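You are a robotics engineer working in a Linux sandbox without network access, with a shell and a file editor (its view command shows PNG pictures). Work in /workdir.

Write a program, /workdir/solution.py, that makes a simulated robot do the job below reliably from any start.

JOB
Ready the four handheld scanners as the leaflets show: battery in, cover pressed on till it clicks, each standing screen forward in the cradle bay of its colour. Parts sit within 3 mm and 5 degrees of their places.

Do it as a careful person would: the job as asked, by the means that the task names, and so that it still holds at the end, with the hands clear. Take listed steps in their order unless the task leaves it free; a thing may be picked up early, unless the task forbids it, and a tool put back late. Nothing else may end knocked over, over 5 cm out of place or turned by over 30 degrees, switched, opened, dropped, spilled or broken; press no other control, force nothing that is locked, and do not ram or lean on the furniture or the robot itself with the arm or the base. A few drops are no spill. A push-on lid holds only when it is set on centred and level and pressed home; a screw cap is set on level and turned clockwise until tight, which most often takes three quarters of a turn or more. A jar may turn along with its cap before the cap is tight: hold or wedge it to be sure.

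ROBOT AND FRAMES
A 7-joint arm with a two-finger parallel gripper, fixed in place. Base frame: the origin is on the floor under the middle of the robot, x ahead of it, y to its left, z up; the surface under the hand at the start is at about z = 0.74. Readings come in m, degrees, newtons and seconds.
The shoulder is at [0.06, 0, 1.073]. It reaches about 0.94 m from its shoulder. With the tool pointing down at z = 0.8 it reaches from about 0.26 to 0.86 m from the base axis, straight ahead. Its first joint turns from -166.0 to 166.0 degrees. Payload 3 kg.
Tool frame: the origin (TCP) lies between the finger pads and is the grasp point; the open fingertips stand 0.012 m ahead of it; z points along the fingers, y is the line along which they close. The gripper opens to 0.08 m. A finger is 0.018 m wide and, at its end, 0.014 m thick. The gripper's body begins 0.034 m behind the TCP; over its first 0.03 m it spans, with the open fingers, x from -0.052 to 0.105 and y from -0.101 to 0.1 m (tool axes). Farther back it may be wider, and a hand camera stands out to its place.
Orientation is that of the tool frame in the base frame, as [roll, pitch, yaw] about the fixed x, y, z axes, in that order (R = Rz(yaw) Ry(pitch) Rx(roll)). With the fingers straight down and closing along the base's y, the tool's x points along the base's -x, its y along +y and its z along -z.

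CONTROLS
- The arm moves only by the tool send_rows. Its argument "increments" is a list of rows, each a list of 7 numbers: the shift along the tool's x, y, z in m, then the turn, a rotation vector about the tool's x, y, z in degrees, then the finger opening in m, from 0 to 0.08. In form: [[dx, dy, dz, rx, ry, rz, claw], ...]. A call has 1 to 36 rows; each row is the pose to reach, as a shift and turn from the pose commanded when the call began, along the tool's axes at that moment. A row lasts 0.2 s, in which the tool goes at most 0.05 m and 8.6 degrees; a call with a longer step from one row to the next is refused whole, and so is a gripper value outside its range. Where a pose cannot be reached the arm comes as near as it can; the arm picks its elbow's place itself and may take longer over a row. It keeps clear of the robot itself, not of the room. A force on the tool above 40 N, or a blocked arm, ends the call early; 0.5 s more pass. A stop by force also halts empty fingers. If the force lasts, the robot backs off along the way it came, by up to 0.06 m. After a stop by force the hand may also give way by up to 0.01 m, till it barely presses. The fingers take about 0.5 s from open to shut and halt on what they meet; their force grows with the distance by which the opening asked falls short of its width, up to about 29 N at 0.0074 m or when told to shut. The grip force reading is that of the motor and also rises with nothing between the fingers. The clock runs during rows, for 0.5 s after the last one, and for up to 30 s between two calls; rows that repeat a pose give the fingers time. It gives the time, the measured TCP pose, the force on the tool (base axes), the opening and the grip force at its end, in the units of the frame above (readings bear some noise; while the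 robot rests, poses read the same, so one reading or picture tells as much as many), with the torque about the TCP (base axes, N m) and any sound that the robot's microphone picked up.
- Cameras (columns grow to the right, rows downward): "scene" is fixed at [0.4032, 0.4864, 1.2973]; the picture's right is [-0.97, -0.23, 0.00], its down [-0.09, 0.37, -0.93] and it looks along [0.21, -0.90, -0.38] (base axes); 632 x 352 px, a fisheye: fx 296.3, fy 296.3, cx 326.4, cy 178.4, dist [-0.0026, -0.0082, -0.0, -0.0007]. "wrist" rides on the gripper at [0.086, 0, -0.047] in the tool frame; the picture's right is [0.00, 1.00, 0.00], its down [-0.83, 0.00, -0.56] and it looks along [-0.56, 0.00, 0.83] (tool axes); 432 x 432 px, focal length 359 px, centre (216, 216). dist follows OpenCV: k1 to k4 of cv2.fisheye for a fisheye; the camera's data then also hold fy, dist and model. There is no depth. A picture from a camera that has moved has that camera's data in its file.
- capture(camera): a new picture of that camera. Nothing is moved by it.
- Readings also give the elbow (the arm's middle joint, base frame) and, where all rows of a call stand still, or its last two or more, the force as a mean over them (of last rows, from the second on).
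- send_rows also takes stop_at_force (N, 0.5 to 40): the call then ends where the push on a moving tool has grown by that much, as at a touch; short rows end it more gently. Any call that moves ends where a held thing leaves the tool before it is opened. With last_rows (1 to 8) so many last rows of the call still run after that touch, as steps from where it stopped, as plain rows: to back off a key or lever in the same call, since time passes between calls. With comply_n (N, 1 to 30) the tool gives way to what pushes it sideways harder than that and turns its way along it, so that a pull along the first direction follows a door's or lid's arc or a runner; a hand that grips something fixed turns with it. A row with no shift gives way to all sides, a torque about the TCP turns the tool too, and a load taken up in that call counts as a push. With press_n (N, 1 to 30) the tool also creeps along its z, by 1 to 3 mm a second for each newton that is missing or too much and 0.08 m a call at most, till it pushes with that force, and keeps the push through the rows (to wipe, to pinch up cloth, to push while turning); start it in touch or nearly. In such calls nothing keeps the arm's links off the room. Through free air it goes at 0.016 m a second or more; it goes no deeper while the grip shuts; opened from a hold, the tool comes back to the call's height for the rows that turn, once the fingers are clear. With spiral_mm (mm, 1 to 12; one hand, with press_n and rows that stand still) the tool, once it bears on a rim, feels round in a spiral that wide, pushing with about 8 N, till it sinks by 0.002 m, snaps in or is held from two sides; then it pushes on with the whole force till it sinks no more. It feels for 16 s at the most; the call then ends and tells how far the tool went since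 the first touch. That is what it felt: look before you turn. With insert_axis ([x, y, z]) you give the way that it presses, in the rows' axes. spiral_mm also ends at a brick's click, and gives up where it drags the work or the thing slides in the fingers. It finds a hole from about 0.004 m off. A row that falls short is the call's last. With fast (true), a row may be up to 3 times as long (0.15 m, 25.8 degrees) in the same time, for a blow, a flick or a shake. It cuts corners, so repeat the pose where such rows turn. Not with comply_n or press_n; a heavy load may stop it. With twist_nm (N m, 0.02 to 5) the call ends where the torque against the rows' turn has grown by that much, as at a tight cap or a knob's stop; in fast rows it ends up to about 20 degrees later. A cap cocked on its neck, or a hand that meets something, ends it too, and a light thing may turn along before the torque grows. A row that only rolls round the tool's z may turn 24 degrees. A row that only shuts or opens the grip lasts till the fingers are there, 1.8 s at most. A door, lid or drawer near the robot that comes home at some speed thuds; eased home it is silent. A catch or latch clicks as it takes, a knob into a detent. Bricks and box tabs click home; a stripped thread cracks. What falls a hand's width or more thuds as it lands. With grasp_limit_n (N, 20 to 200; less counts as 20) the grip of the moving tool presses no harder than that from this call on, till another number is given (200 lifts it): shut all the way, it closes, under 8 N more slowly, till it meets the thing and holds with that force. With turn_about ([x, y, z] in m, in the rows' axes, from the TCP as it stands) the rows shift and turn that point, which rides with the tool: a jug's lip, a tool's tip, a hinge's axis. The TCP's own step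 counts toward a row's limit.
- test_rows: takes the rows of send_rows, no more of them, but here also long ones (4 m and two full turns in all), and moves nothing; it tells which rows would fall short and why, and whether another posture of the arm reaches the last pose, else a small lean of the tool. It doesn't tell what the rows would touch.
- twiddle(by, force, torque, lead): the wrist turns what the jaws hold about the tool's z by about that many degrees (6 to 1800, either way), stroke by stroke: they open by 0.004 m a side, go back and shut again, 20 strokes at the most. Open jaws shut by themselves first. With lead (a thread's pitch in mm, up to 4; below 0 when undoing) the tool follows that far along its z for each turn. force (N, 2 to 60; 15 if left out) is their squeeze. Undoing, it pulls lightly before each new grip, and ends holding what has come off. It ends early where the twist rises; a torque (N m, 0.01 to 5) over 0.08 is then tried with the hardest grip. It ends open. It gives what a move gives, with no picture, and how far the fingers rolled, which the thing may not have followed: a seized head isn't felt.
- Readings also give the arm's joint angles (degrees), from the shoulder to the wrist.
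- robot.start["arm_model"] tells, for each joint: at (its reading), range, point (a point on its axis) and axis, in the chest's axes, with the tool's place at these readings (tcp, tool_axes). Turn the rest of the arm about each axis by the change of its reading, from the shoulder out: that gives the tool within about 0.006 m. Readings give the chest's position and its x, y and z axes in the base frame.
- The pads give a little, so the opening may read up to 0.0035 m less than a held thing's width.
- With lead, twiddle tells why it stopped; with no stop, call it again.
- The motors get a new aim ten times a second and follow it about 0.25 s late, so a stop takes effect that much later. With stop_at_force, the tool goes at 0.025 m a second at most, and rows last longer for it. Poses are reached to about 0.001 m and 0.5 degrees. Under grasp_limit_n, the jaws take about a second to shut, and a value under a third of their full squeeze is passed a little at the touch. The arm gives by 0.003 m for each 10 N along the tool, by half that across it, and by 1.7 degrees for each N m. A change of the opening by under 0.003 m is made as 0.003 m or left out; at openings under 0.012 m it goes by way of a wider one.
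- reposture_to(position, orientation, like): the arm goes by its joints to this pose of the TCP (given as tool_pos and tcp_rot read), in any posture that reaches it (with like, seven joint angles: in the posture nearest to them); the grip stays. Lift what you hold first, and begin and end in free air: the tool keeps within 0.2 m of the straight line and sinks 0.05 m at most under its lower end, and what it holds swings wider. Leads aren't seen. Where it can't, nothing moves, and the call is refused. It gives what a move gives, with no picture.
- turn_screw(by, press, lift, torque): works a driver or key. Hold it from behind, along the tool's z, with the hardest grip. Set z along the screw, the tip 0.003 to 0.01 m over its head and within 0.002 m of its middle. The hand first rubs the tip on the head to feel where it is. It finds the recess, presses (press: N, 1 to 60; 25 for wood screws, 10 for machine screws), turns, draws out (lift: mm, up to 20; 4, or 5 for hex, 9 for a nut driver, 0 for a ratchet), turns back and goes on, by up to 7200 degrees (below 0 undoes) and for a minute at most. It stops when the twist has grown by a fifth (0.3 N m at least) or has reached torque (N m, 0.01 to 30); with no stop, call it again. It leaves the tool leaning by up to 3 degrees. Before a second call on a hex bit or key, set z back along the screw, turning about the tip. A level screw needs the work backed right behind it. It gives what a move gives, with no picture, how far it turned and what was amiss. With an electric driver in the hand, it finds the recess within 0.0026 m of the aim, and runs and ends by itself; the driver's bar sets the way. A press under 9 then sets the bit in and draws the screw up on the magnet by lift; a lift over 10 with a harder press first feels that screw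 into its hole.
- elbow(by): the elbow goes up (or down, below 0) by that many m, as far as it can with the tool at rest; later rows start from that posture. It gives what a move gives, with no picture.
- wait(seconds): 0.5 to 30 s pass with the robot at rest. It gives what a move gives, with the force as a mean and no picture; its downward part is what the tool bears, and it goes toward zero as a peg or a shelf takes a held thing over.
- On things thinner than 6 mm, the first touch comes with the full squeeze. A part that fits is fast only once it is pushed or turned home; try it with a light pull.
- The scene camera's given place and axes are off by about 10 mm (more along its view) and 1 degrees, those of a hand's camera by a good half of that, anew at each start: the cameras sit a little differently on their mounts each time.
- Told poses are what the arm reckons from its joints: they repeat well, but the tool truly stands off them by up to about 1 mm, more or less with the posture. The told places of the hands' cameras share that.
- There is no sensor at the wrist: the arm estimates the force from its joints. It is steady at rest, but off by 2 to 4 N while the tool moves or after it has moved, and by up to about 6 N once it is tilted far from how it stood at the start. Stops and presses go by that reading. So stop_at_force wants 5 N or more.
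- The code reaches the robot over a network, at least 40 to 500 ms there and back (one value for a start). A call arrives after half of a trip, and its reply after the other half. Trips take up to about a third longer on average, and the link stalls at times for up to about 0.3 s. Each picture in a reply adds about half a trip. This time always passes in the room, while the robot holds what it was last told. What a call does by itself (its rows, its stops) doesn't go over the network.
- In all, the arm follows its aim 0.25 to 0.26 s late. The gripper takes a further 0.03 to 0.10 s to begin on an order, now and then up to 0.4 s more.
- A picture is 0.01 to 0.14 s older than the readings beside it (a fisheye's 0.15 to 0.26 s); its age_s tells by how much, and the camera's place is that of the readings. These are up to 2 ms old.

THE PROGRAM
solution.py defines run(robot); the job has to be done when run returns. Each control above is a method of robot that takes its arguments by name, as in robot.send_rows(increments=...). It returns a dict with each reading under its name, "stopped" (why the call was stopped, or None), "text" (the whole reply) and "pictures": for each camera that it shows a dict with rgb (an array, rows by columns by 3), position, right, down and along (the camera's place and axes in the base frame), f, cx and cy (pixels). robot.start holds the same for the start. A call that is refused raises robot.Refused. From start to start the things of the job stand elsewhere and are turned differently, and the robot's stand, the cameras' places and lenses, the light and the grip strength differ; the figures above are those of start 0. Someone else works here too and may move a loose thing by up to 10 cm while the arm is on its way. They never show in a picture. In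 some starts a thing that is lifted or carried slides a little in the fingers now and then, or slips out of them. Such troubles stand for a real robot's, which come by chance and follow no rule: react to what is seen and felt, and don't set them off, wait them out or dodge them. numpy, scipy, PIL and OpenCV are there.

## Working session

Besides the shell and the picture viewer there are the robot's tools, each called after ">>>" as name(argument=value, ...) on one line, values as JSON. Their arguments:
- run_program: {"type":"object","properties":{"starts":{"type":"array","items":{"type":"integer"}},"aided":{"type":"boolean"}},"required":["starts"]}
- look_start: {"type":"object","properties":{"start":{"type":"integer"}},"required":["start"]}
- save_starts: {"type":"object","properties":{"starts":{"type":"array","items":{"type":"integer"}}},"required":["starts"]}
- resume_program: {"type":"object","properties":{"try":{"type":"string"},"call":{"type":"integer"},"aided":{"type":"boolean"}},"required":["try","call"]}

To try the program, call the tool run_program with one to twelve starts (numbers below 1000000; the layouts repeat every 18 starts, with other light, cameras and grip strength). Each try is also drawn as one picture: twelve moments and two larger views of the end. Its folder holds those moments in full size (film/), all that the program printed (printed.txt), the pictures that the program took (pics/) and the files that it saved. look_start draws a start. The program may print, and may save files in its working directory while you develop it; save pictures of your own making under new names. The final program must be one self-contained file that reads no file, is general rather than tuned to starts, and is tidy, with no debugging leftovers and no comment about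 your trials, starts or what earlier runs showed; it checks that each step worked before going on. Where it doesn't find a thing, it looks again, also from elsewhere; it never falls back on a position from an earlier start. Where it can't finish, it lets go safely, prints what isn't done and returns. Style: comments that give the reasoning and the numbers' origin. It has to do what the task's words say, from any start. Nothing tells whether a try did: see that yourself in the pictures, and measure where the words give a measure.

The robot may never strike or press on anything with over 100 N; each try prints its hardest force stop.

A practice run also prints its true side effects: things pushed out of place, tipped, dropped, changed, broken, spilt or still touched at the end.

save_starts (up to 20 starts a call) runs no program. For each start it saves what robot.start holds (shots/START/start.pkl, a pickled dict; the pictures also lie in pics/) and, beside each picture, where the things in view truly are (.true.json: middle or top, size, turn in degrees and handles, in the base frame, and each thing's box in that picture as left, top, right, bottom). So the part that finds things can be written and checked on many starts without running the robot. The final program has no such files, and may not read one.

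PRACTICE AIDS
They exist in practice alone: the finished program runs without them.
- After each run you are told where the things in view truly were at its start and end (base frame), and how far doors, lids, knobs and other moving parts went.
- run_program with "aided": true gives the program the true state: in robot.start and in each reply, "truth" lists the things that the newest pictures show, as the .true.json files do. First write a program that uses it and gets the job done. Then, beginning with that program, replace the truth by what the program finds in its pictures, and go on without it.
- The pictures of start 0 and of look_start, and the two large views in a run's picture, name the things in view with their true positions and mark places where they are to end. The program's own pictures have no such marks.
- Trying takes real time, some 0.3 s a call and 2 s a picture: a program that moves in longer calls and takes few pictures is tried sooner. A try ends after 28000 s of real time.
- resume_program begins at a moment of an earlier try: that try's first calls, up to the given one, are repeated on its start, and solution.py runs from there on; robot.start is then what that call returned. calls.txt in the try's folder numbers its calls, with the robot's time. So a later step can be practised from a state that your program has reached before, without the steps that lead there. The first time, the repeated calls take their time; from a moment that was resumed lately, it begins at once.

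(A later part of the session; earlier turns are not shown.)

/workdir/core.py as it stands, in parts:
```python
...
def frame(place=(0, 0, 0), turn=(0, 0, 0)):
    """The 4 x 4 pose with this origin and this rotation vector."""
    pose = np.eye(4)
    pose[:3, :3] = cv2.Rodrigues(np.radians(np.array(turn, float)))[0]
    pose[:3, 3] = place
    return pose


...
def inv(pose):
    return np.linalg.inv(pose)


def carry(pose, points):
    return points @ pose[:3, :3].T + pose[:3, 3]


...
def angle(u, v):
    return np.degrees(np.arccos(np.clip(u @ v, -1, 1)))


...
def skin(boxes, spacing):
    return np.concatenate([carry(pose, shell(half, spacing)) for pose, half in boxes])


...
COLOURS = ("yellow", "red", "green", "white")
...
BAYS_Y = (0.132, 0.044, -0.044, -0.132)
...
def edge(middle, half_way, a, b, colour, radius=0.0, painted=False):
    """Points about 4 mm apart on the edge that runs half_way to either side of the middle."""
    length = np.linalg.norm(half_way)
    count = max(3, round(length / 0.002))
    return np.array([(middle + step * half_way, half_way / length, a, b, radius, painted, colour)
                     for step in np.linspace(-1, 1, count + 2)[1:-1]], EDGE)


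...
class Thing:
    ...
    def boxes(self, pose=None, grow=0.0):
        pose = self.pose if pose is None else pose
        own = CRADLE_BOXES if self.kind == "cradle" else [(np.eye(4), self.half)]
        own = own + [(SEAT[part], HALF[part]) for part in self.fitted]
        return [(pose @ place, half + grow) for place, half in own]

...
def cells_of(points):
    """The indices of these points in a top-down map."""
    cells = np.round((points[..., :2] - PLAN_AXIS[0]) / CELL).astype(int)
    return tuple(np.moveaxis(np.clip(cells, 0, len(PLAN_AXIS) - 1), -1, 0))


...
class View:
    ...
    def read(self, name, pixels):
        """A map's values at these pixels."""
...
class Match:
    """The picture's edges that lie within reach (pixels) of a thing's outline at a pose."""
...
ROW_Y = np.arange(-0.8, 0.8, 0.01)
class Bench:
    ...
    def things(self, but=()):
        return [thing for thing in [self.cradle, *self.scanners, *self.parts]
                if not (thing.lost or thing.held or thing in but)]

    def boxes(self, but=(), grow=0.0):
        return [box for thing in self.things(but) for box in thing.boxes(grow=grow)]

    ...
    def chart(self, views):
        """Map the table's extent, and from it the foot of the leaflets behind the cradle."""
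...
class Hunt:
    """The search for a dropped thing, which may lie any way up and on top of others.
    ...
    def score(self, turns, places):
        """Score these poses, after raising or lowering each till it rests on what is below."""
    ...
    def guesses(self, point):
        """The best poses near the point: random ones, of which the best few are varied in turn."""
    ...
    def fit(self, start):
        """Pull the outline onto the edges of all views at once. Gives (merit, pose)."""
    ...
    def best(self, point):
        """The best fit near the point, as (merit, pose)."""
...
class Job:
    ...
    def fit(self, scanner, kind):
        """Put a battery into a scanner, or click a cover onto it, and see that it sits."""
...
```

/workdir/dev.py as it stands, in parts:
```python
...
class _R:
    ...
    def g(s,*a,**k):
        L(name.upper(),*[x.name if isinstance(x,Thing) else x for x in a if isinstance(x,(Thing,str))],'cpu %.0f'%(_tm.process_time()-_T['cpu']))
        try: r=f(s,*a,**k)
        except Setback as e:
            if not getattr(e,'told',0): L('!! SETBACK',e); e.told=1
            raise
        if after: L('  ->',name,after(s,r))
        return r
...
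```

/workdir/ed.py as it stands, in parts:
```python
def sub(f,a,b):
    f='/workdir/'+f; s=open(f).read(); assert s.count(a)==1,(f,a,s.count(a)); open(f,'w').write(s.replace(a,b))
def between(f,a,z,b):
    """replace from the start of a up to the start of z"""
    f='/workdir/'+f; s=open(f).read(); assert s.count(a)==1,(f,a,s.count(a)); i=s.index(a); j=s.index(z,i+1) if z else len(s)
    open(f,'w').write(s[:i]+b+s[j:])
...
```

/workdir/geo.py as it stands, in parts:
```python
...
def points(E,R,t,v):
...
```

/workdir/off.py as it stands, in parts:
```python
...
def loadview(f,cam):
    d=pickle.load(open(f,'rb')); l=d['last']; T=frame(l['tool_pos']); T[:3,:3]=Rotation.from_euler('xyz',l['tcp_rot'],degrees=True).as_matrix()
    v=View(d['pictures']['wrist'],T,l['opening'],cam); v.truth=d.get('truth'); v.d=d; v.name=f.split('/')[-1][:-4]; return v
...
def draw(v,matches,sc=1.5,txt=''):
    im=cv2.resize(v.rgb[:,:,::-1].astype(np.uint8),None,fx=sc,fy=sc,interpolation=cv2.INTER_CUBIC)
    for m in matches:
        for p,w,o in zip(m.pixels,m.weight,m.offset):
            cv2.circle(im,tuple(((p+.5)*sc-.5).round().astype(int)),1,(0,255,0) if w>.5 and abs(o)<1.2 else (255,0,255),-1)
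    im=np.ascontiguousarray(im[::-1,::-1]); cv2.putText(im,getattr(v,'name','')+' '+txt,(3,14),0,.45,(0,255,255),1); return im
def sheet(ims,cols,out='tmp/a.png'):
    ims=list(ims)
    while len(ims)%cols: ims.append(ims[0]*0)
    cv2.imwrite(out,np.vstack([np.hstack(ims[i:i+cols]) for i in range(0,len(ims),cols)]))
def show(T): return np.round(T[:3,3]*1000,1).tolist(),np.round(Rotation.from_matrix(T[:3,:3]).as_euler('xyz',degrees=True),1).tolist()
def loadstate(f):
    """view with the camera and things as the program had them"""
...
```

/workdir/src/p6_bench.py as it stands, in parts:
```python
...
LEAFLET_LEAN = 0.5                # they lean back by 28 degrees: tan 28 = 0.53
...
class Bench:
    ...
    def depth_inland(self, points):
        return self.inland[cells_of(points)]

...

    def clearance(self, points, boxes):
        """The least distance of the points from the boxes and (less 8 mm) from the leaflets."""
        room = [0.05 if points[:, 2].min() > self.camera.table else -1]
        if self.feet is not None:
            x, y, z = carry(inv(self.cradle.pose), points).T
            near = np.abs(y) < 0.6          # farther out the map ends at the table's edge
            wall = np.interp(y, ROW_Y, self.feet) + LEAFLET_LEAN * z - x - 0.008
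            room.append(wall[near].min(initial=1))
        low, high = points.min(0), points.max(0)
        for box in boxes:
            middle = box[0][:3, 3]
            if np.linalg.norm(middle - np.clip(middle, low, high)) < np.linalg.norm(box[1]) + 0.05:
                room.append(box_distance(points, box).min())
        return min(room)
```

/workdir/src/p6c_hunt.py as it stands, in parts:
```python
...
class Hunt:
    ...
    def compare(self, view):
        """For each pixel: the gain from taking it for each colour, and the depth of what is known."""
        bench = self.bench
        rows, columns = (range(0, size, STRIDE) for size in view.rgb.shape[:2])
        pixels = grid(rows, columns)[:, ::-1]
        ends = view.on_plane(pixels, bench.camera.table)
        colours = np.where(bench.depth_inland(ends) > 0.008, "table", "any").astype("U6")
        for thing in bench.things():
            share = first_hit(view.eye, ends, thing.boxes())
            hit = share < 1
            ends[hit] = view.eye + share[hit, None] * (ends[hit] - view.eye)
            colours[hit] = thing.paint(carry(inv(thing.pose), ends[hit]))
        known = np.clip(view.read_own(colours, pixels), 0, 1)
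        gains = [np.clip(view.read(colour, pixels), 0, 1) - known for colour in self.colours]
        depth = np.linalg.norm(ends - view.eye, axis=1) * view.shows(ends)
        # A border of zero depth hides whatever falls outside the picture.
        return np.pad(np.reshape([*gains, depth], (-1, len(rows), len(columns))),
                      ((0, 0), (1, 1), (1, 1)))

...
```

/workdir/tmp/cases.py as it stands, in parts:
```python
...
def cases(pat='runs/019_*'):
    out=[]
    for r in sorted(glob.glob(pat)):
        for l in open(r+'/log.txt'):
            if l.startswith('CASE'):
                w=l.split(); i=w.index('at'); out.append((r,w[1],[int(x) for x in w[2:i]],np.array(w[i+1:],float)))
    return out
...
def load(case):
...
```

```bash
cd /workdir; cat off.py tmp/hunt.py seg.py; for s in 19 29; do echo == $s; grep -n -E '^!!|INSPECT|-> seek' runs/024_start$s/log.txt | head -30; done
```

```text
import pickle,glob,time,sys,numpy as np,cv2
exec(''.join(open(f).read() for f in sorted(glob.glob('/workdir/src/p[0-9]*.py'))))
def loadview(f,cam):
    d=pickle.load(open(f,'rb')); l=d['last']; T=frame(l['tool_pos']); T[:3,:3]=Rotation.from_euler('xyz',l['tcp_rot'],degrees=True).as_matrix()
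    v=View(d['pictures']['wrist'],T,l['opening'],cam); v.truth=d.get('truth'); v.d=d; v.name=f.split('/')[-1][:-4]; return v
def cam0():
    c=Camera(); c.error=frame(np.array([-4.75,-1.47,-3.39])/1000,np.degrees(np.array([-6.8,.5,-7.9])/1000)); c.table=0.7412; c.doubt=0.001
    c.white=table_colour([loadview('runs/004_start0/s0.pkl',c).rgb]); return c
def draw(v,matches,sc=1.5,txt=''):
    im=cv2.resize(v.rgb[:,:,::-1].astype(np.uint8),None,fx=sc,fy=sc,interpolation=cv2.INTER_CUBIC)
    for m in matches:
        for p,w,o in zip(m.pixels,m.weight,m.offset):
            cv2.circle(im,tuple(((p+.5)*sc-.5).round().astype(int)),1,(0,255,0) if w>.5 and abs(o)<1.2 else (255,0,255),-1)
    im=np.ascontiguousarray(im[::-1,::-1]); cv2.putText(im,getattr(v,'name','')+' '+txt,(3,14),0,.45,(0,255,255),1); return im
def sheet(ims,cols,out='tmp/a.png'):
    ims=list(ims)
    while len(ims)%cols: ims.append(ims[0]*0)
    cv2.imwrite(out,np.vstack([np.hstack(ims[i:i+cols]) for i in range(0,len(ims),cols)]))
def show(T): return np.round(T[:3,3]*1000,1).tolist(),np.round(Rotation.from_matrix(T[:3,:3]).as_euler('xyz',degrees=True),1).tolist()
def loadstate(f):
    """view with the camera and things as the program had them"""
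    d=pickle.load(open(f,'rb')); st=d['state']; c=Camera(); vars(c).update(st['camera'])
    v=loadview(f,c); b=Bench(); b.camera=c; b.scanners=[]; b.parts=[]
    for kind,col,pose,fitted,lost,docked in st['things']:
        t=Thing(kind,col if kind=='scanner' else None,pose); t.fitted=list(fitted); t.lost=lost; t.docked=docked; t.redraw()
        if kind=='cradle': b.cradle=t
        elif kind=='scanner': b.scanners.append(t)
        else: b.parts.append(t)
    v.in_hand=st['in_hand']; v.heldname=st['held']
    return v,b
__name__='x'; exec(open('/workdir/tmp/cases.py').read())
cs=cases(); sel=[int(a) for a in sys.argv[2:]] or [i for i,c in enumerate(cs) if sys.argv[1] in c[1]]
ok=0;n=0
for i in sel:
    views,b,m,ts=load(cs[i])
    if not ts: continue
    def near(p): return min(ts,key=lambda t:np.linalg.norm(p[:3,3]-t['centre']))
    def e2(p):
        t=near(p); a=angle(p[:3,2],Z); dt=a-t['tilt']
        if m.kind!='scanner': dt=min(dt,180-a-t['tilt'],key=abs)
        return np.linalg.norm(p[:3,3]-t['centre'])*1000,dt
    def err(p): return '%4.1f mm %4.0f deg'%e2(p)
    def right(p): d,a=e2(p); return d<5 and abs(a)<7
    t0=time.time(); h=Hunt(b,m,views); fs=[]
    for k in range(2):
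        b.traces=[0]*k; f=h.best(np.r_[cs[i][3][:2],b.camera.table]); fs.append(f); n+=1; ok+=right(f[1])
    if any(not right(f[1]) or f[0]<0.7 for f in fs):
        print('%2d %s tilt %3d'%(i,m.name[:7],ts[0]['tilt']),*['| %.2f %s'%(f[0],err(f[1])) for f in fs],'%.0fs'%(time.time()-t0),flush=True)
print(ok,'of',n)
import sys,re
# seg.py run from_regex count [nth]
def short(l):
    l=re.sub(r' cpu \d+','',l.rstrip()); l=re.sub(r"'mean force: \[[^]]*\]',? ?",'',l); l=l.replace('[]','').replace('out of reach, approached as far as the arm can','OOR')
    l=re.sub(r'the force on the tool changed by as much as was asked.*?got','touch',l); l=re.sub(r"-> measure_\w+ \((\w+), (\([^)]*\)), .*",r'hand \1 \2',l)
    l=re.sub(r"'[^']*40 N[^']*'",'[40N]',l)
    l=re.sub(r' t [\d.]+','',l); l=re.sub(r'(\d)\.0\b',r'\1',l).replace(', ',',').replace("'",'').replace('stop_at_force','saf')
    return l.strip()[:170]
L=[l for l in open(sys.argv[1]+'/log.txt') if not re.match(r'MEASURE_|FETCH|SEEK|   c\d+ elbo',l)]
idx=[i for i,l in enumerate(L) if re.search(sys.argv[2],l)]
i=idx[int(sys.argv[4]) if len(sys.argv)>4 else 0]; n=int(sys.argv[3])
for l in (L[i:i+n] if n>0 else L[i+n:i+1]): print(short(l))
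== 19
2:  -> seek ['cradle', 'yellow scanner', 'red scanner', 'green scanner', 'white scanner', 'battery', 'battery', 'battery', 'battery', 'cover', 'cover', 'cover', 'cover']
46:  -> seek []
62:!! INJECT drop battery 5 of 16
66:!! SETBACK the battery slipped out of the fingers
70:INSPECT cpu 12
84:  -> seek []
119:  -> seek []
153:  -> seek []
187:  -> seek []
241:  -> seek []
278:  -> seek []
294:!! INJECT drop cover 12 of 22
298:!! SETBACK the cover slipped out of the fingers
302:INSPECT cpu 17
312:  -> seek []
369:  -> seek []
426:  -> seek []
484:  -> seek []
487:  -> seek []
510:  -> seek []
513:  -> seek []
516:  -> seek []
554:  -> seek []
596:  -> seek []
621:!! INJECT drop green scanner 10 of 11
625:!! SETBACK the green scanner slipped out of the fingers
629:INSPECT cpu 25
640:  -> seek []
643:  -> seek []
669:!! INJECT drop white scanner 21 of 31
== 29
2:  -> seek ['cradle', 'yellow scanner', 'red scanner', 'green scanner', 'white scanner', 'battery', 'battery', 'battery', 'battery', 'cover', 'cover', 'cover', 'cover']
48:  -> seek []
82:  -> seek []
97:!! SETBACK the fingers did not get the battery
101:INSPECT cpu 11
112:  -> seek []
145:  -> seek []
161:!! INJECT drop battery 3 of 18
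165:!! SETBACK the battery slipped out of the fingers
169:INSPECT cpu 14
181:  -> seek []
215:  -> seek []
272:  -> seek []
308:INSPECT cpu 19
322:  -> seek []
357:  -> seek []
374:!! INJECT drop cover 1 of 12
378:!! SETBACK the cover slipped out of the fingers
382:INSPECT cpu 23
393:  -> seek []
428:  -> seek []
484:  -> seek []
487:  -> seek []
490:  -> seek []
493:  -> seek []
496:  -> seek []
535:  -> seek []
560:!! INJECT drop red scanner 8 of 10
584:  -> seek []
623:  -> seek []
```

```bash
cd /workdir; cat tmp/cases.py; python3 seg.py runs/024_start19 'INJECT drop white' 45; echo; python3 seg.py runs/024_start29 'INJECT drop white' 45
```

```text
exec(open('/workdir/off.py').read())
import re,functools
def cases(pat='runs/019_*'):
    out=[]
    for r in sorted(glob.glob(pat)):
        for l in open(r+'/log.txt'):
            if l.startswith('CASE'):
                w=l.split(); i=w.index('at'); out.append((r,w[1],[int(x) for x in w[2:i]],np.array(w[i+1:],float)))
    return out
@functools.cache
def charted(r):
    import os
    f='tmp/chart_%s.pkl'%r.split('/')[-1]
    if not os.path.exists(f):
        s=open(r+'/log.txt').read(); n=s[:s.index('-> get_bearings')].count('LOOK')
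        _,b=loadstate(r+'/v%03d.pkl'%(n+1)); b.chart([loadview(r+'/v%03d.pkl'%k,b.camera) for k in range(1,n+1)])
        pickle.dump((b.inland,b.feet),open(f,'wb'))
    return pickle.load(open(f,'rb'))
def load(case):
    r,tag,ns,point=case; vs=[loadstate(r+'/v%03d.pkl'%n) for n in ns]; b=vs[0][1]; views=[v for v,_ in vs]
    b.inland,b.feet=charted(r)
    for v in views: v.camera=b.camera
    key={'battery':'blue battery','cover':'cover'}.get(tag,tag.split('_')[0]+' hand')
    ts={tuple(t['centre']):t for v in views for t in v.truth if key in t['name']}
    known=[x.pose[:3,3] for x in b.things()]+[(s.pose@SEAT[k])[:3,3] for s in b.scanners if not s.lost for k in s.fitted]
    ts=[t for t in ts.values() if '_' in tag or min(np.linalg.norm(k-t['centre']) for k in known)>0.008]
    ts.sort(key=lambda t:np.linalg.norm(point[:2]-t['centre'][:2]))
    model=[s for s in b.scanners if s.colour==tag.split('_')[0]][0] if '_' in tag else Thing(tag)
    return views,b,model,ts
!! INJECT drop white scanner 21 of 31
c357 send 21  [706.6,-114.2,935.1] F [-1.3,0.5,-1.5] o 0.0559 27.8 q [-21,26,10,105,8,47,-79]
c358 send 2  [706.8,-114.4,934.7] F [-1.1,0.9,1.6] o 0.061 0 q [-21,26,10,105,8,47,-78]
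c359 send 2  [706.7,-114.4,934.6] F [-1.1,0.9,1.6] o 0 22.5 q [-21,26,10,105,8,47,-78]
!! SETBACK the white scanner slipped out of the fingers
RECOVER
c360 send 2  [706.7,-114.4,934.6] F [-1,0.8,1.5] o 0 21.9 q [-21,26,10,105,8,47,-78]
INSPECT
c361 send 4  [706.5,-114.1,981.1] F [0,0.5,0] o 0 22.2 q [-21,22,10,103,8,52,-78]
c362 send 24  [696.7,-41.9,1024.7] F [-0.7,-0.6,0.4] o 0 21.5 q [2,19,-9,100,12,63,74]
c363 send 1  [696.7,-42,1024.7] F [-0.7,-0.6,0.5] o 0 22.1 q [2,19,-9,100,12,63,74]
LOOK v090 c364
c365 send 14  [622.9,-107.6,1025.3] F [-0.4,-0.4,1.1] o 0 21.8 q [-6,11,-5,109,1,67,-1]
LOOK v091 c366
c367 send 14  [667.2,-195.8,1025.4] F [0.7,1.4,0.6] o 0 21.6 q [-15,19,-1,100,-9,63,-76]
LOOK v092 c368
c369 send 17  [777.7,-151.2,1024.9] F [-0.6,-0.6,0.4] o 0 21.6 q [-23,32,15,83,-11,58,-165]
LOOK v093 c370
fit in_berth white scanner q 0.12 seen 0.18 d ([-0.1,-1.1,1.1],[-1.9,-4,-2.2]) (T,green han,[-0.1,-86.9,0.5],90,90)
fit in_berth white scanner q 0.08 seen 0.22 d ([0,-0.6,0.7],[0.4,0.1,0]) (T,green han,[-0.4,-87.4,0.6],90,90)
fit in_berth white scanner q 0.16 seen 0.82 d ([1.2,-0.9,0.5],[-0.4,-1.1,-1.2]) (T,green han,[-0.6,-87,1.8],90,90)
fit in_berth white scanner q 0.20 seen 0.96 d ([3.6,1.8,-3.2],[5.9,-1.8,-2.6]) (T,green han,[-4.4,-89.8,4.2],90,90)
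c371 send 24  [369,-342.6,1022.2] F [-1.3,-0.2,-1.2] o 0 22 q [-30,-3,-13,128,-13,70,-32]
c372 send 11  [245.5,-320.8,1020.5] F [-1,-1.6,1.8] o 0 21.6 q [-39,-14,-20,139,-4,77,4]
LOOK v094 c373
c374 send 7  [342.9,-237.6,1020.7] F [-2.4,-1.2,1.8] o 0 21.5 q [-29,-14,-10,139,-2,77,2]
LOOK v095 c375
c376 send 7  [407.4,-127,1021] F [-1.5,-2.6,1] o 0 21.7 q [-19,-14,-1,139,0,77,0]
LOOK v096 c377
c378 send 7  [429.7,-0.1,1021.1] F [-1.6,-1.3,0.2] o 0 22.2 q [-8,-14,8,139,2,77,-2]
LOOK v097 c379
c380 send 7  [407.8,125.8,1021.8] F [-2,-1.8,0.6] o 0 21.8 q [2,-14,17,139,4,77,-3]
LOOK v098 c381
c382 send 7  [343.6,237.9,1021.4] F [0,-2.2,1.7] o 0 21.3 q [12,-16,27,139,6,77,-6]
LOOK v099 c383
c384 send 7  [244.8,320.1,1021.3] F [0.1,-2,1.6] o 0 21.7 q [23,-17,35,139,8,78,-8]
LOOK v100 c385
c386 send 7  [265.4,355.2,1041.9] F [-0.8,-1.3,0.2] o 0 22 q [24,-26,34,146,17,58,-14]
LOOK v101 c387
c389 send 8  [374.1,263.1,1040.5] F [-2.3,0.3,2.4] o 0 21.5 q [23,-23,16,146,8,56,-7]
LOOK v102 c390
c391 send 8  [445.1,140.4,1040.3] F [-1.6,-0.1,-0.8] o 0 21.4 q [12,-22,8,146,4,56,-3]
LOOK v103 c392
c393 send 8  [469.8,-0.3,1040] F [-1,1.5,1.8] o 0 21.2 q [0,-22,0,146,0,56,0]
LOOK v104 c394

!! INJECT drop white scanner 12 of 14
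c339 send 12  [754.1,-126.6,931.2] F [-1.5,-0.9,-2.9] o 0.0557 36.6 q [21,48,-44,80,32,70,-26]
c340 send 2  [753.8,-126.4,931.1] F [-1.7,-1.4,-1.1] o 0.0619 0 q [22,48,-44,80,32,70,-26]
c341 send 2  [753.7,-126.4,931.1] F [-1.7,-1.4,-1.1] o 0 24 q [22,48,-44,80,32,70,-26]
!! SETBACK the white scanner slipped out of the fingers
RECOVER
c342 send 2  [753.7,-126.4,931.1] F [-1.6,-1.5,-1] o 0 24.3 q [22,48,-44,80,32,70,-26]
INSPECT
c343 send 4  [754.1,-126.4,981.4] F [0.1,-2,-1.4] o 0 23.5 q [23,46,-47,78,31,75,-26]
c345 send 16  [741.2,-45.9,1025] F [0.5,-3,-1.4] o 0 23.9 q [12,29,-22,87,20,69,70]
LOOK v089 c346
c348 send 14  [667.9,-111.4,1025.3] F [0.7,-0.6,-0.8] o 0 24 q [4,20,-16,98,6,71,-4]
LOOK v090 c349
c350 send 14  [712.3,-198.8,1025.3] F [-0.4,-0.4,-0.3] o 0 24.2 q [-8,27,-8,88,-4,67,-79]
LOOK v091 c351
c352 send 17  [822.7,-153.9,1025.1] F [-0.4,-0.6,-0.8] o 0 24.2 q [-18,42,10,66,-9,65,-167]
LOOK v092 c353
fit in_berth white scanner q 0.06 seen 0.50 d ([-1,-0.3,-3.6],[0.6,2.2,-1.3]) (T,white han,[-23.9,-8.5,19.7],87,180)
fit in_berth white scanner q 0.21 seen 0.59 d ([-0.1,1.2,-3.2],[-3.8,-0.7,0.8]) (T,white han,[-23.5,-10,20.6],87,180)
fit in_berth white scanner q 0.15 seen 0.73 d ([-0.7,1.7,-0.9],[-0.1,-2.8,1.2]) (T,white han,[-21.2,-10.4,20],87,180)
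fit in_berth white scanner q 0.13 seen 0.85 d ([1.3,3.3,-3.1],[-1.4,-0.2,-1.7]) (T,white han,[-23.4,-12,22],87,180)
c354 send 24  [377.6,-350,1021.6] F [1.1,-0.9,0.2] o 0 24.2 q [-21,-2,-22,126,-13,71,-32]
c355 send 11  [245.7,-320.7,1021] F [1.8,-2.6,-0.7] o 0 24.1 q [-31,-16,-28,139,-6,77,6]
LOOK v093 c356
c357 send 7  [343.2,-238.3,1021] F [-1.3,-1.2,-0.6] o 0 24.2 q [-21,-15,-19,139,-4,77,4]
LOOK v094 c358
c359 send 7  [407.9,-126.6,1021] F [-0.3,-2.6,0.6] o 0 23.9 q [-11,-14,-9,139,-2,77,2]
LOOK v095 c360
c361 send 7  [429.2,-0.2,1021] F [-0.8,-2.2,-0.6] o 0 23.9 q [-1,-14,1,139,0,77,0]
LOOK v096 c362
c363 send 7  [407.9,126.1,1021.2] F [0.4,-1.5,-0.2] o 0 23.9 q [9,-14,10,139,2,77,-2]
LOOK v097 c364
c365 send 7  [343.3,237.6,1021.2] F [0.9,-1.8,0.8] o 0 23.5 q [20,-15,20,139,4,77,-4]
LOOK v098 c366
c367 send 7  [244.9,320.7,1020.5] F [1,-2.4,0.3] o 0 24.4 q [30,-16,29,139,6,77,-6]
LOOK v099 c368
c369 send 7  [265.1,355.2,1041.1] F [-0.3,-1.5,-0.5] o 0 24.1 q [32,-24,27,146,13,57,-10]
LOOK v100 c370
c372 send 8  [374.5,263.1,1040.5] F [-0.1,-0.1,0.2] o 0 24 q [40,-22,0,146,0,55,0]
LOOK v101 c373
c374 send 8  [445.2,140.2,1040.7] F [-0.4,0.6,0.3] o 0 24 q [30,-22,-10,146,-4,56,4]
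LOOK v102 c375
c376 send 8  [469.7,0.2,1041.1] F [-0.3,0.5,-0.1] o 0 23.6 q [18,-23,-18,146,-8,56,7]
LOOK v103 c377
c378 send 8  [445.2,-140.7,1041.7] F [-0.4,-0.2,-0.1] o 0 24.1 q [8,-24,-27,146,-13,57,10]
```

```bash
cd /workdir; cat > tmp/v.py <<'E'
exec(open('/workdir/off.py').read())
ims=[]
for r,ns in (('runs/024_start19',(90,91,92,93)),('runs/024_start29',(89,90,91,92))):
    for n in ns:
        v,b=loadstate(r+'/v%03d.pkl'%n); ims.append(draw(v,[],1.0))
sheet(ims,4)
E
python3 tmp/v.py
```

```text
(no output)
```

View /workdir/tmp/a.png

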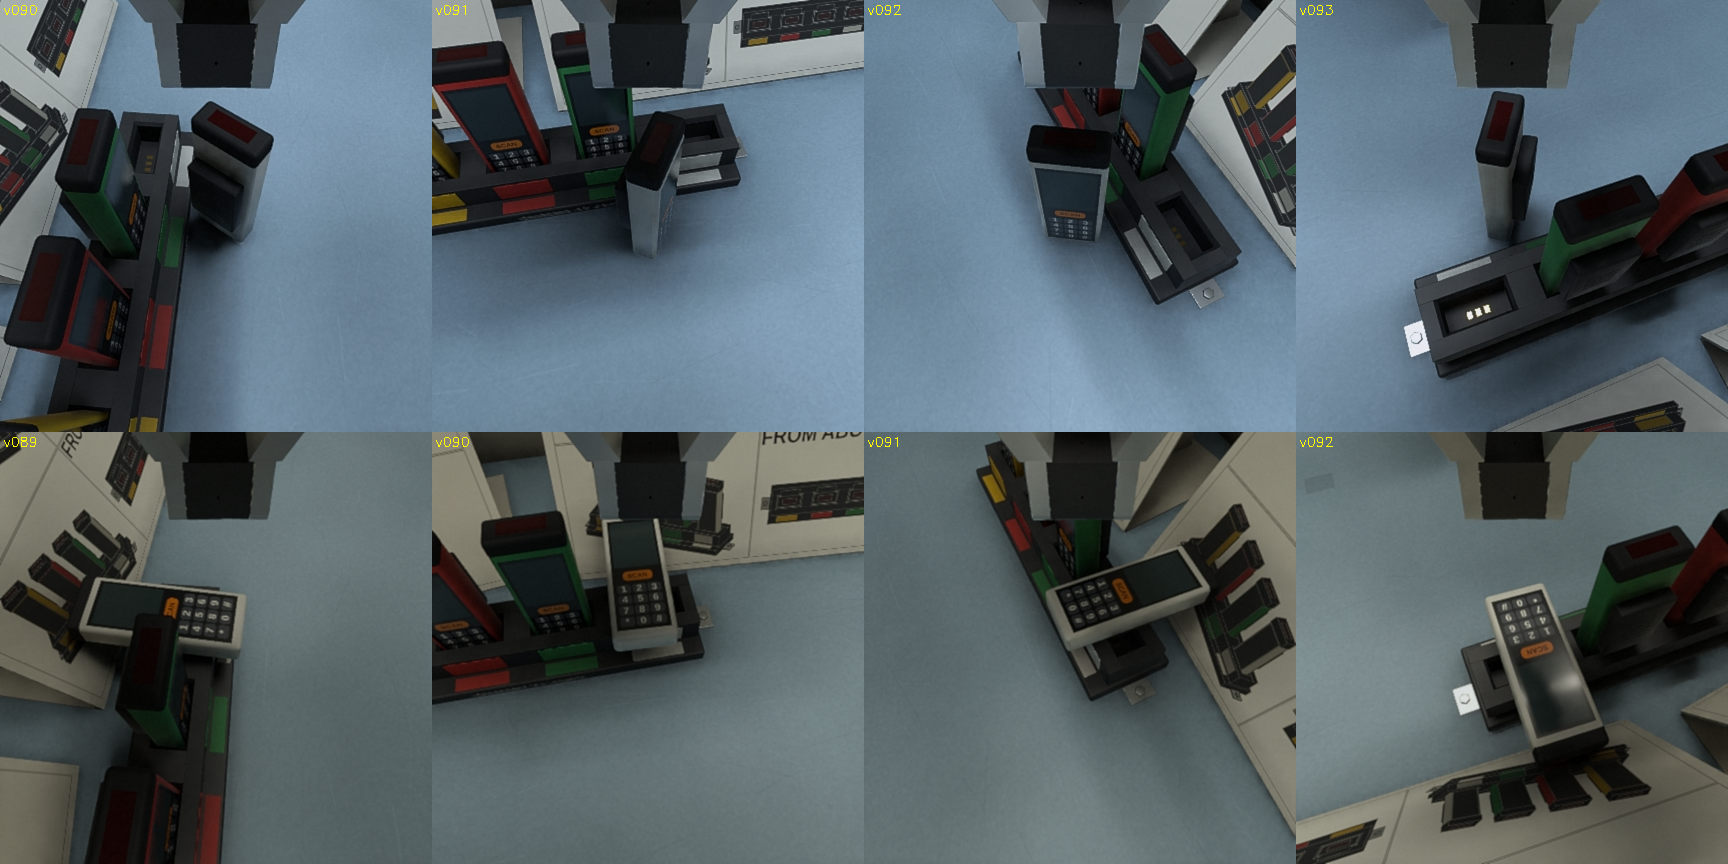

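```bash
cd /workdir; cat > tmp/h2.py <<'E'
__name__='x'; exec(open('/workdir/tmp/cases.py').read())
C=[('runs/024_start19','white_scanner',[90,91,92,93],np.array([.7067,-.1144,.87])),('runs/024_start29','white_scanner',[89,90,91,92],np.array([.7537,-.1264,.87]))]
ims=[]
for c in C:
    views,b,m,ts=load(c); b.bays=dict(zip(COLOURS,BAYS_Y))
    t=ts[0]; print({k:v for k,v in t.items() if k!='box'}, m.fitted)
    h=Hunt(b,m,views)
    for k in range(3):
        b.traces=[0]*k; g=h.guesses(np.r_[c[3][:2],b.camera.table])
        print(' guesses',[int(np.linalg.norm(p[:3,3]-t['centre'])*1000) for p in g])
        f=h.best(np.r_[c[3][:2],b.camera.table]); print(' best %.2f'%f[0],show(f[1]))
    # truth
    if t['tilt']<100:
        P=[frame(t['centre'],y*Z)@frame(turn=-90*Y) for y in range(0,360,15)]
    else: P=[frame(t['centre'],y*Z)@frame(turn=180*X) for y in range(0,360,15)]
    fs=sorted([h.fit(p) for p in P],key=lambda f:-f[0]); print(' from truth',[round(f[0],2) for f in fs[:4]],show(fs[0][1]))
    p=fs[0][1]; print(' score',h.score(p[None,:3,:3],p[None,:3,3].copy()),[round(float(h.score(q[None,:3,:3],q[None,:3,3].copy())[0]),4) for q in g[:6]])
    for v in views:
        mm=Match(v,m,p,2.5,b.boxes(grow=-0.001)); ims.append(draw(v,[mm],1.0,'q %.2f s %.2f'%(mm.quality,mm.seen)))
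sheet(ims,4)
E
python3 tmp/h2.py
```

```text
{'name': 'white handheld scanner', 'centre': [0.692, -0.127, 0.815], 'size': [0.056, 0.15, 0.024], 'yaw': 148.0, 'tilt': 90, 'foot_top_z': [0.74, 0.89]} ['battery', 'cover']
 guesses [266, 235, 231, 254, 230, 233, 231, 231, 244, 231, 250, 248, 211, 250, 251, 230, 245, 251, 246, 242]
 best 0.21 ([895.4, -57.8, 815.6], [123.9, -90.0, 0.0])
 guesses [248, 249, 207, 246, 246, 238, 236, 252, 251, 243, 243, 234, 252, 234, 248, 234, 252, 242, 255, 244]
 best 0.26 ([907.9, -63.2, 828.6], [115.5, 52.5, 55.2])
 guesses [245, 264, 243, 259, 264, 235, 247, 257, 217, 264, 232, 247, 256, 208, 14, 256, 242, 8, 264, 247]
 best 0.72 ([691.4, -126.9, 815.6], [-121.7, -90.0, 0.0])
 from truth [np.float64(0.72), np.float64(0.72), np.float64(0.72), np.float64(0.72)] ([691.4, -126.9, 815.6], [-121.9, -90.0, 0.0])
 score [-0.00106394] [0.0021, 0.0019, 0.0019, 0.0017, 0.0016, 0.0016]
{'name': 'white handheld scanner', 'centre': [0.8, -0.122, 0.811], 'size': [0.056, 0.15, 0.024], 'yaw': 87.0, 'tilt': 180, 'foot_top_z': [0.799, 0.823]} ['battery', 'cover']
 guesses [195, 199, 196, 198, 197, 193, 193, 196, 199, 185, 202, 205, 183, 196, 189, 163, 165, 161, 193, 164]
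 best 0.16 ([962.0, -52.6, 789.9], [101.7, 19.9, 10.4])
 guesses [200, 192, 199, 199, 193, 196, 203, 195, 196, 193, 199, 204, 172, 193, 179, 179, 206, 186, 177, 171]
 best 0.16 ([962.9, -52.4, 789.8], [102.2, 19.4, 9.9])
 guesses [197, 200, 196, 197, 209, 193, 179, 195, 177, 169, 198, 207, 195, 203, 189, 174, 173, 181, 207, 204]
 best 0.17 ([962.6, -52.4, 789.9], [102.0, 19.4, 10.1])
 from truth [np.float64(0.76), np.float64(0.76), np.float64(0.55), np.float64(0.55)] ([799.3, -121.2, 811.8], [178.8, -0.1, -3.3])
 score [-0.00387005] [0.0054, 0.0053, 0.0052, 0.0052, 0.005, 0.0044]<sys>:0: UserWarning: Gimbal lock detected. Setting third angle to zero since it is not possible to uniquely determine all angles.
```

View /workdir/tmp/a.png

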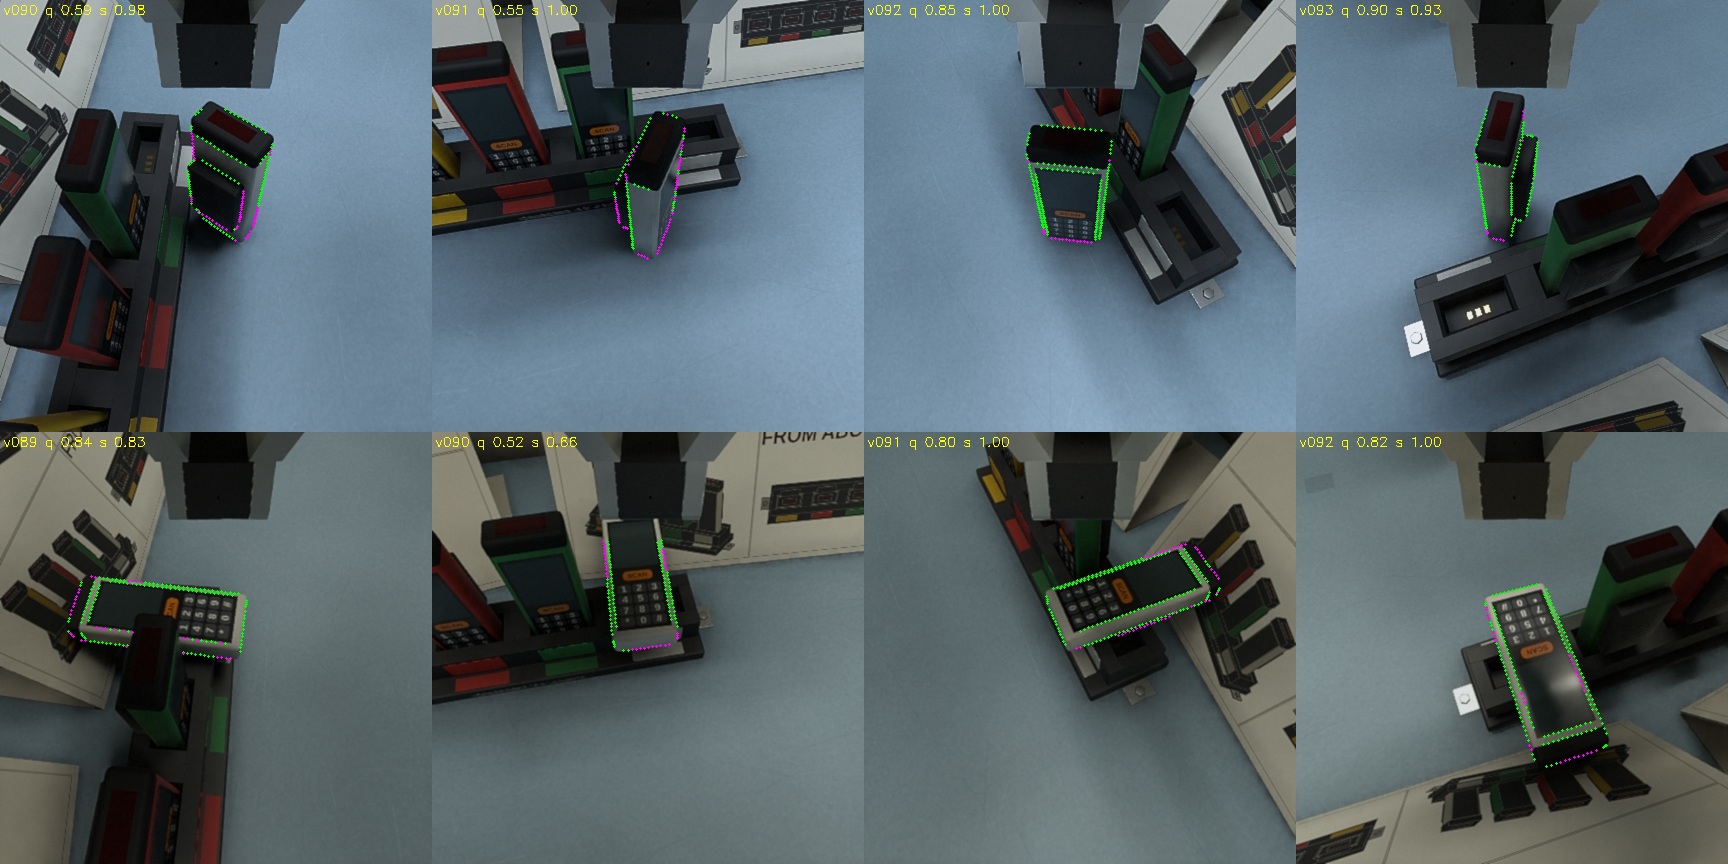

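```bash
cd /workdir; cat > tmp/h3.py <<'E'
__name__='x'; exec(open('/workdir/tmp/cases.py').read())
C=[('runs/024_start19','white_scanner',[90,91,92,93],np.array([.7067,-.1144,.87])),('runs/024_start29','white_scanner',[89,90,91,92],np.array([.7537,-.1264,.87]))]
ims=[]
for c in C:
    views,b,m,ts=load(c); b.bays=dict(zip(COLOURS,BAYS_Y))
    h=Hunt(b,m,views); print(h.colours)
    for k in range(len(h.colours)):
        for s in h.sheets:
            g=s[k]*(s[-1]>0); im=np.dstack([np.clip(-g,0,1),np.clip(g,0,1)*0.9,np.clip(g,0,1)])*255
            ims.append(cv2.resize(im.astype(np.uint8),(292,292),interpolation=0)[::-1,::-1])
        mp=(b.inland>0.008)*100+(b.inland>0.02)*100
        mp=np.dstack([mp]*3).astype(np.uint8)
        ft=carry(b.cradle.pose,np.c_[b.feet,ROW_Y,ROW_Y*0]); mp[cells_of(ft)]=(0,0,255)
        for t in b.things(): mp[cells_of(skin(t.boxes(),0.003))]=(0,255,0)
        ims.append(cv2.resize(mp[275:,130:420][::-1,::-1],(292,292),interpolation=0))
sheet(ims,5)
E
python3 tmp/h3.py
```

```text
['black' 'white']
['black' 'white']
```

View /workdir/tmp/a.png

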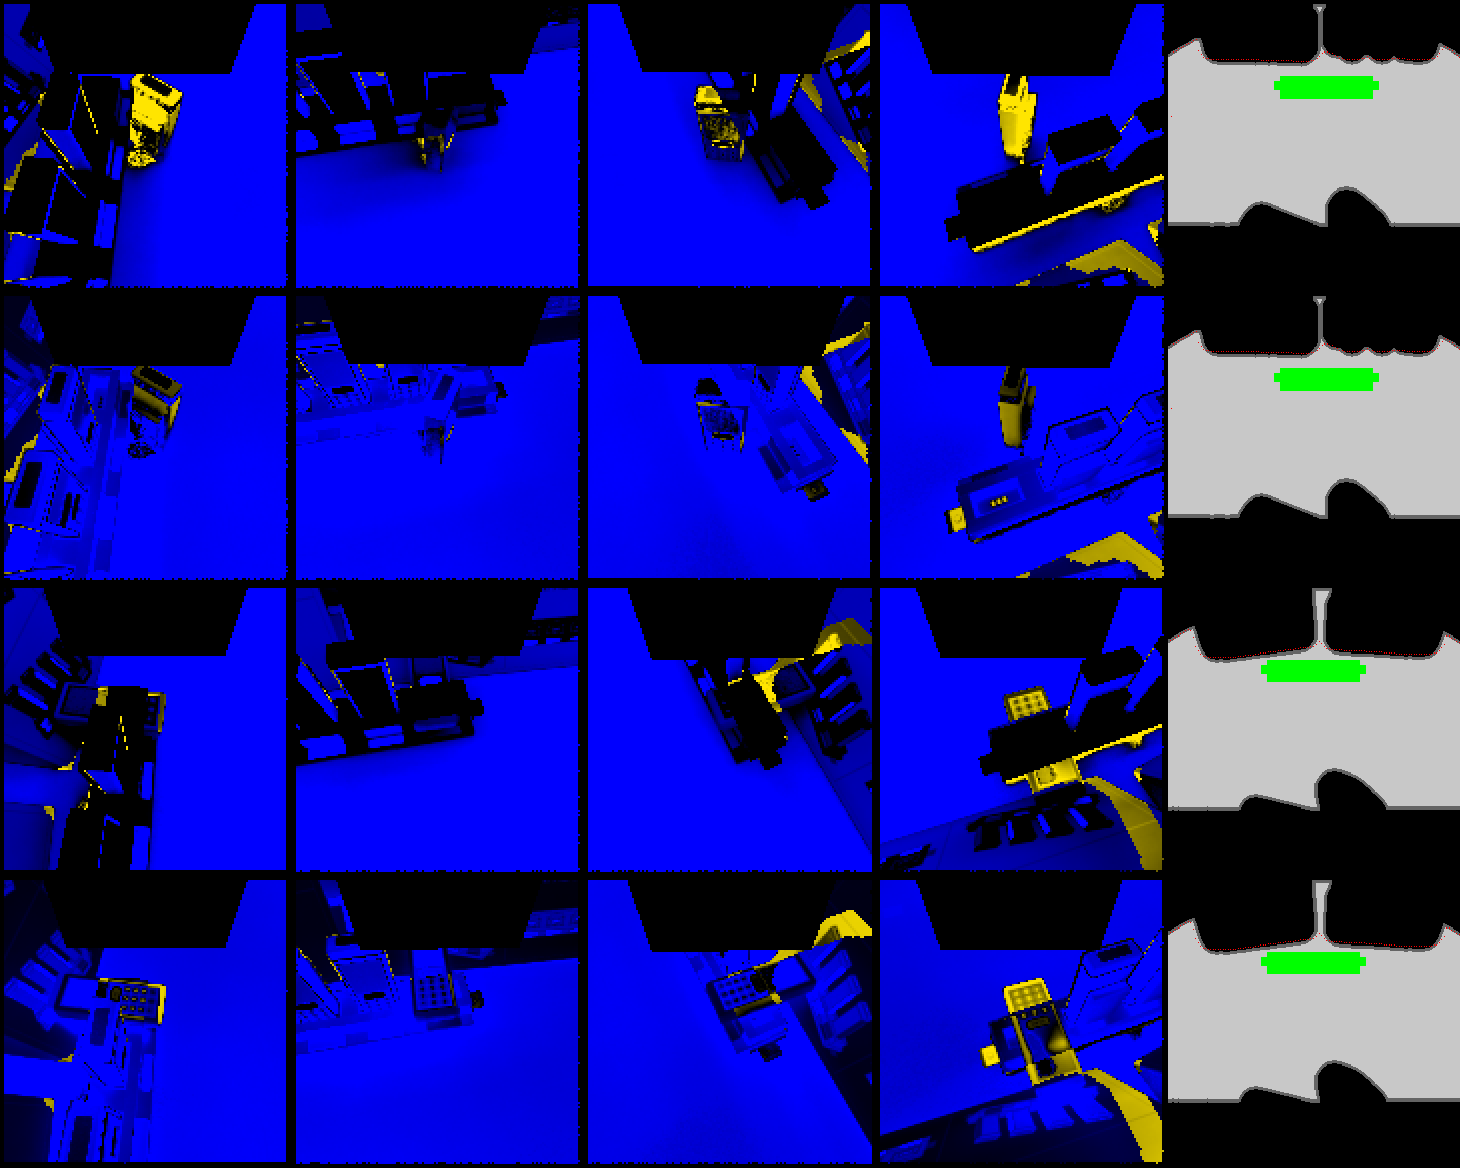

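```bash
cd /workdir; cat > tmp/cases2.py <<'E'
__name__='x'; exec(open('/workdir/tmp/cases.py').read())
import os,warnings; warnings.simplefilter('ignore')
def charted(r):
    s=open(r+'/log.txt').read(); n=s[:s.index('-> get_bearings')].count('LOOK')
    _,b=loadstate(r+'/v%03d.pkl'%(n+1)); b.chart([loadview(r+'/v%03d.pkl'%k,b.camera) for k in range(1,n+1)])
    return b.inland,b.feet
charted=functools.lru_cache(2)(charted)
def cases2():
    out=[]
    for r in sorted(glob.glob('runs/02[1-9]_*')):
        if not os.path.exists(r+'/log.txt'): continue
        ls=open(r+'/log.txt').read().split('\n'); last=None
        for i,l in enumerate(ls):
            m=re.match(r'!! SETBACK the (.*) slipped',l)
            if m: last=m.group(1)
            if l.startswith('INSPECT') and last:
                ns=[]
                for k in ls[i+1:]:
                    if k.startswith('  LOOK'): ns.append(int(k.split()[1][1:]))
                    elif not k.startswith('   c'): break
                    if len(ns)==4: break
                if len(ns)>=2:
                    v,b=loadstate(r+'/v%03d.pkl'%ns[0])
                    if v.truth:
                        p=v.told[:3,3]+0.36*v.told[:3,2]; out.append((r,last.replace(' ','_'),ns,p))
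                last=None
    return out
if not os.path.exists('tmp/cases2.pkl'): pickle.dump(cases()+cases2(),open('tmp/cases2.pkl','wb'))
CS=pickle.load(open('tmp/cases2.pkl','rb'))
E
cat > tmp/hunt2.py <<'E'
exec(open('/workdir/tmp/cases2.py').read())
sel=[int(a) for a in sys.argv[2:]] or [i for i,c in enumerate(CS) if sys.argv[1] in c[1]]
ok=0;n=0
for i in sel:
    views,b,m,ts=load(CS[i]); b.bays=dict(zip(COLOURS,BAYS_Y))
    if not ts: continue
    def near(p): return min(ts,key=lambda t:np.linalg.norm(p[:3,3]-t['centre']))
    def e2(p):
        t=near(p); a=angle(p[:3,2],Z); dt=a-t['tilt']
        if m.kind!='scanner': dt=min(dt,180-a-t['tilt'],key=abs)
        return np.linalg.norm(p[:3,3]-t['centre'])*1000,dt
    def err(p): return '%4.1f mm %4.0f deg'%e2(p)
    def right(p): d,a=e2(p); return d<5 and abs(a)<7
    t0=time.time(); h=Hunt(b,m,views); fs=[]
    for k in range(2):
        b.traces=[0]*k; f=h.best(np.r_[CS[i][3][:2],b.camera.table]); fs.append(f); n+=1; ok+=right(f[1])
    if any(not right(f[1]) or f[0]<0.6 for f in fs):
        print('%2d %s %s tilt %3d'%(i,CS[i][0][5:],m.name[:7],ts[0]['tilt']),*['| %.2f %s'%(f[0],err(f[1])) for f in fs],'%.0fs'%(time.time()-t0),flush=True)
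print(ok,'of',n)
E
python3 -c "
exec(open('/workdir/tmp/cases2.py').read())
from collections import Counter; print(Counter(c[1] for c in CS))"
(OMP_NUM_THREADS=1 timeout 550 python3 tmp/hunt2.py white > tmp/o1.txt 2>&1 &  OMP_NUM_THREADS=1 timeout 550 python3 tmp/hunt2.py cover > tmp/o2.txt 2>&1; wait); cat tmp/o1.txt tmp/o2.txt
```

```text
Counter({'cover': 48, 'battery': 48, 'red_scanner': 24, 'yellow_scanner': 21, 'green_scanner': 13, 'white_scanner': 9})
64 019_start8 white s tilt 160 | 0.29 138.4 mm -160 deg | 0.28 138.5 mm -160 deg 6s
132 024_start19 white s tilt  90 | 0.20 100.9 mm   10 deg | 0.21 228.9 mm  -13 deg 5s
146 024_start29 white s tilt 180 | 0.17 167.7 mm  -77 deg | 0.19 169.9 mm  -80 deg 5s
12 of 18
25 019_start13 cover tilt  33 | 0.28 247.3 mm    8 deg | 0.25 224.7 mm   20 deg 4s
94 of 96
```

```bash
cd /workdir; cat ed.py; cp -r src tmp/src_024; cat > tmp/e.py <<'E'
exec(open('/workdir/ed.py').read())
P6='src/p6_bench.py'; PH='src/p6c_hunt.py'
between(P6,'    def clearance(self, points, boxes):','        low, high = points.min(0)','''    def before_leaflets(self, points):
        """How far each point is in front of the leaflets, less 8 mm for the map's coarseness."""
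        if self.feet is None:
            return np.ones(len(points))
        x, y, z = carry(inv(self.cradle.pose), points).T
        # More than 0.6 m to either side, the map ends at the table's edge.
        return np.where(np.abs(y) < 0.6,
                        np.interp(y, ROW_Y, self.feet) + LEAFLET_LEAN * z - x - 0.008, 1)

    def clearance(self, points, boxes):
        """The least distance of the points from the boxes and from the leaflets."""
        room = [0.05 if points[:, 2].min() > self.camera.table else -1,
                self.before_leaflets(points).min()]
''')
sub(PH,'''        colours = np.where(bench.depth_inland(ends) > 0.008, "table", "any").astype("U6")
''','''        bare = (bench.depth_inland(ends) > 0.008) & (bench.before_leaflets(ends) > 0)
        colours = np.where(bare, "table", "any").astype("U6")
''')
E
python3 tmp/e.py; sed -n '/def before_leaflets/,$p' src/p6_bench.py
```

```text
def sub(f,a,b):
    f='/workdir/'+f; s=open(f).read(); assert s.count(a)==1,(f,a,s.count(a)); open(f,'w').write(s.replace(a,b))
def between(f,a,z,b):
    """replace from the start of a up to the start of z"""
    f='/workdir/'+f; s=open(f).read(); assert s.count(a)==1,(f,a,s.count(a)); i=s.index(a); j=s.index(z,i+1) if z else len(s)
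    open(f,'w').write(s[:i]+b+s[j:])
P1,P2,P3,P4,P5,P6,P7,P8=['src/'+n+'.py' for n in 'p1_head p2_things p3_see p4_find p5_arm p6_bench p7_plan p8_job'.split()]
    def before_leaflets(self, points):
        """How far each point is in front of the leaflets, less 8 mm for the map's coarseness."""
        if self.feet is None:
            return np.ones(len(points))
        x, y, z = carry(inv(self.cradle.pose), points).T
        # More than 0.6 m to either side, the map ends at the table's edge.
        return np.where(np.abs(y) < 0.6,
                        np.interp(y, ROW_Y, self.feet) + LEAFLET_LEAN * z - x - 0.008, 1)

    def clearance(self, points, boxes):
        """The least distance of the points from the boxes and from the leaflets."""
        room = [0.05 if points[:, 2].min() > self.camera.table else -1,
                self.before_leaflets(points).min()]
        low, high = points.min(0), points.max(0)
        for box in boxes:
            middle = box[0][:3, 3]
            if np.linalg.norm(middle - np.clip(middle, low, high)) < np.linalg.norm(box[1]) + 0.05:
                room.append(box_distance(points, box).min())
        return min(room)
```

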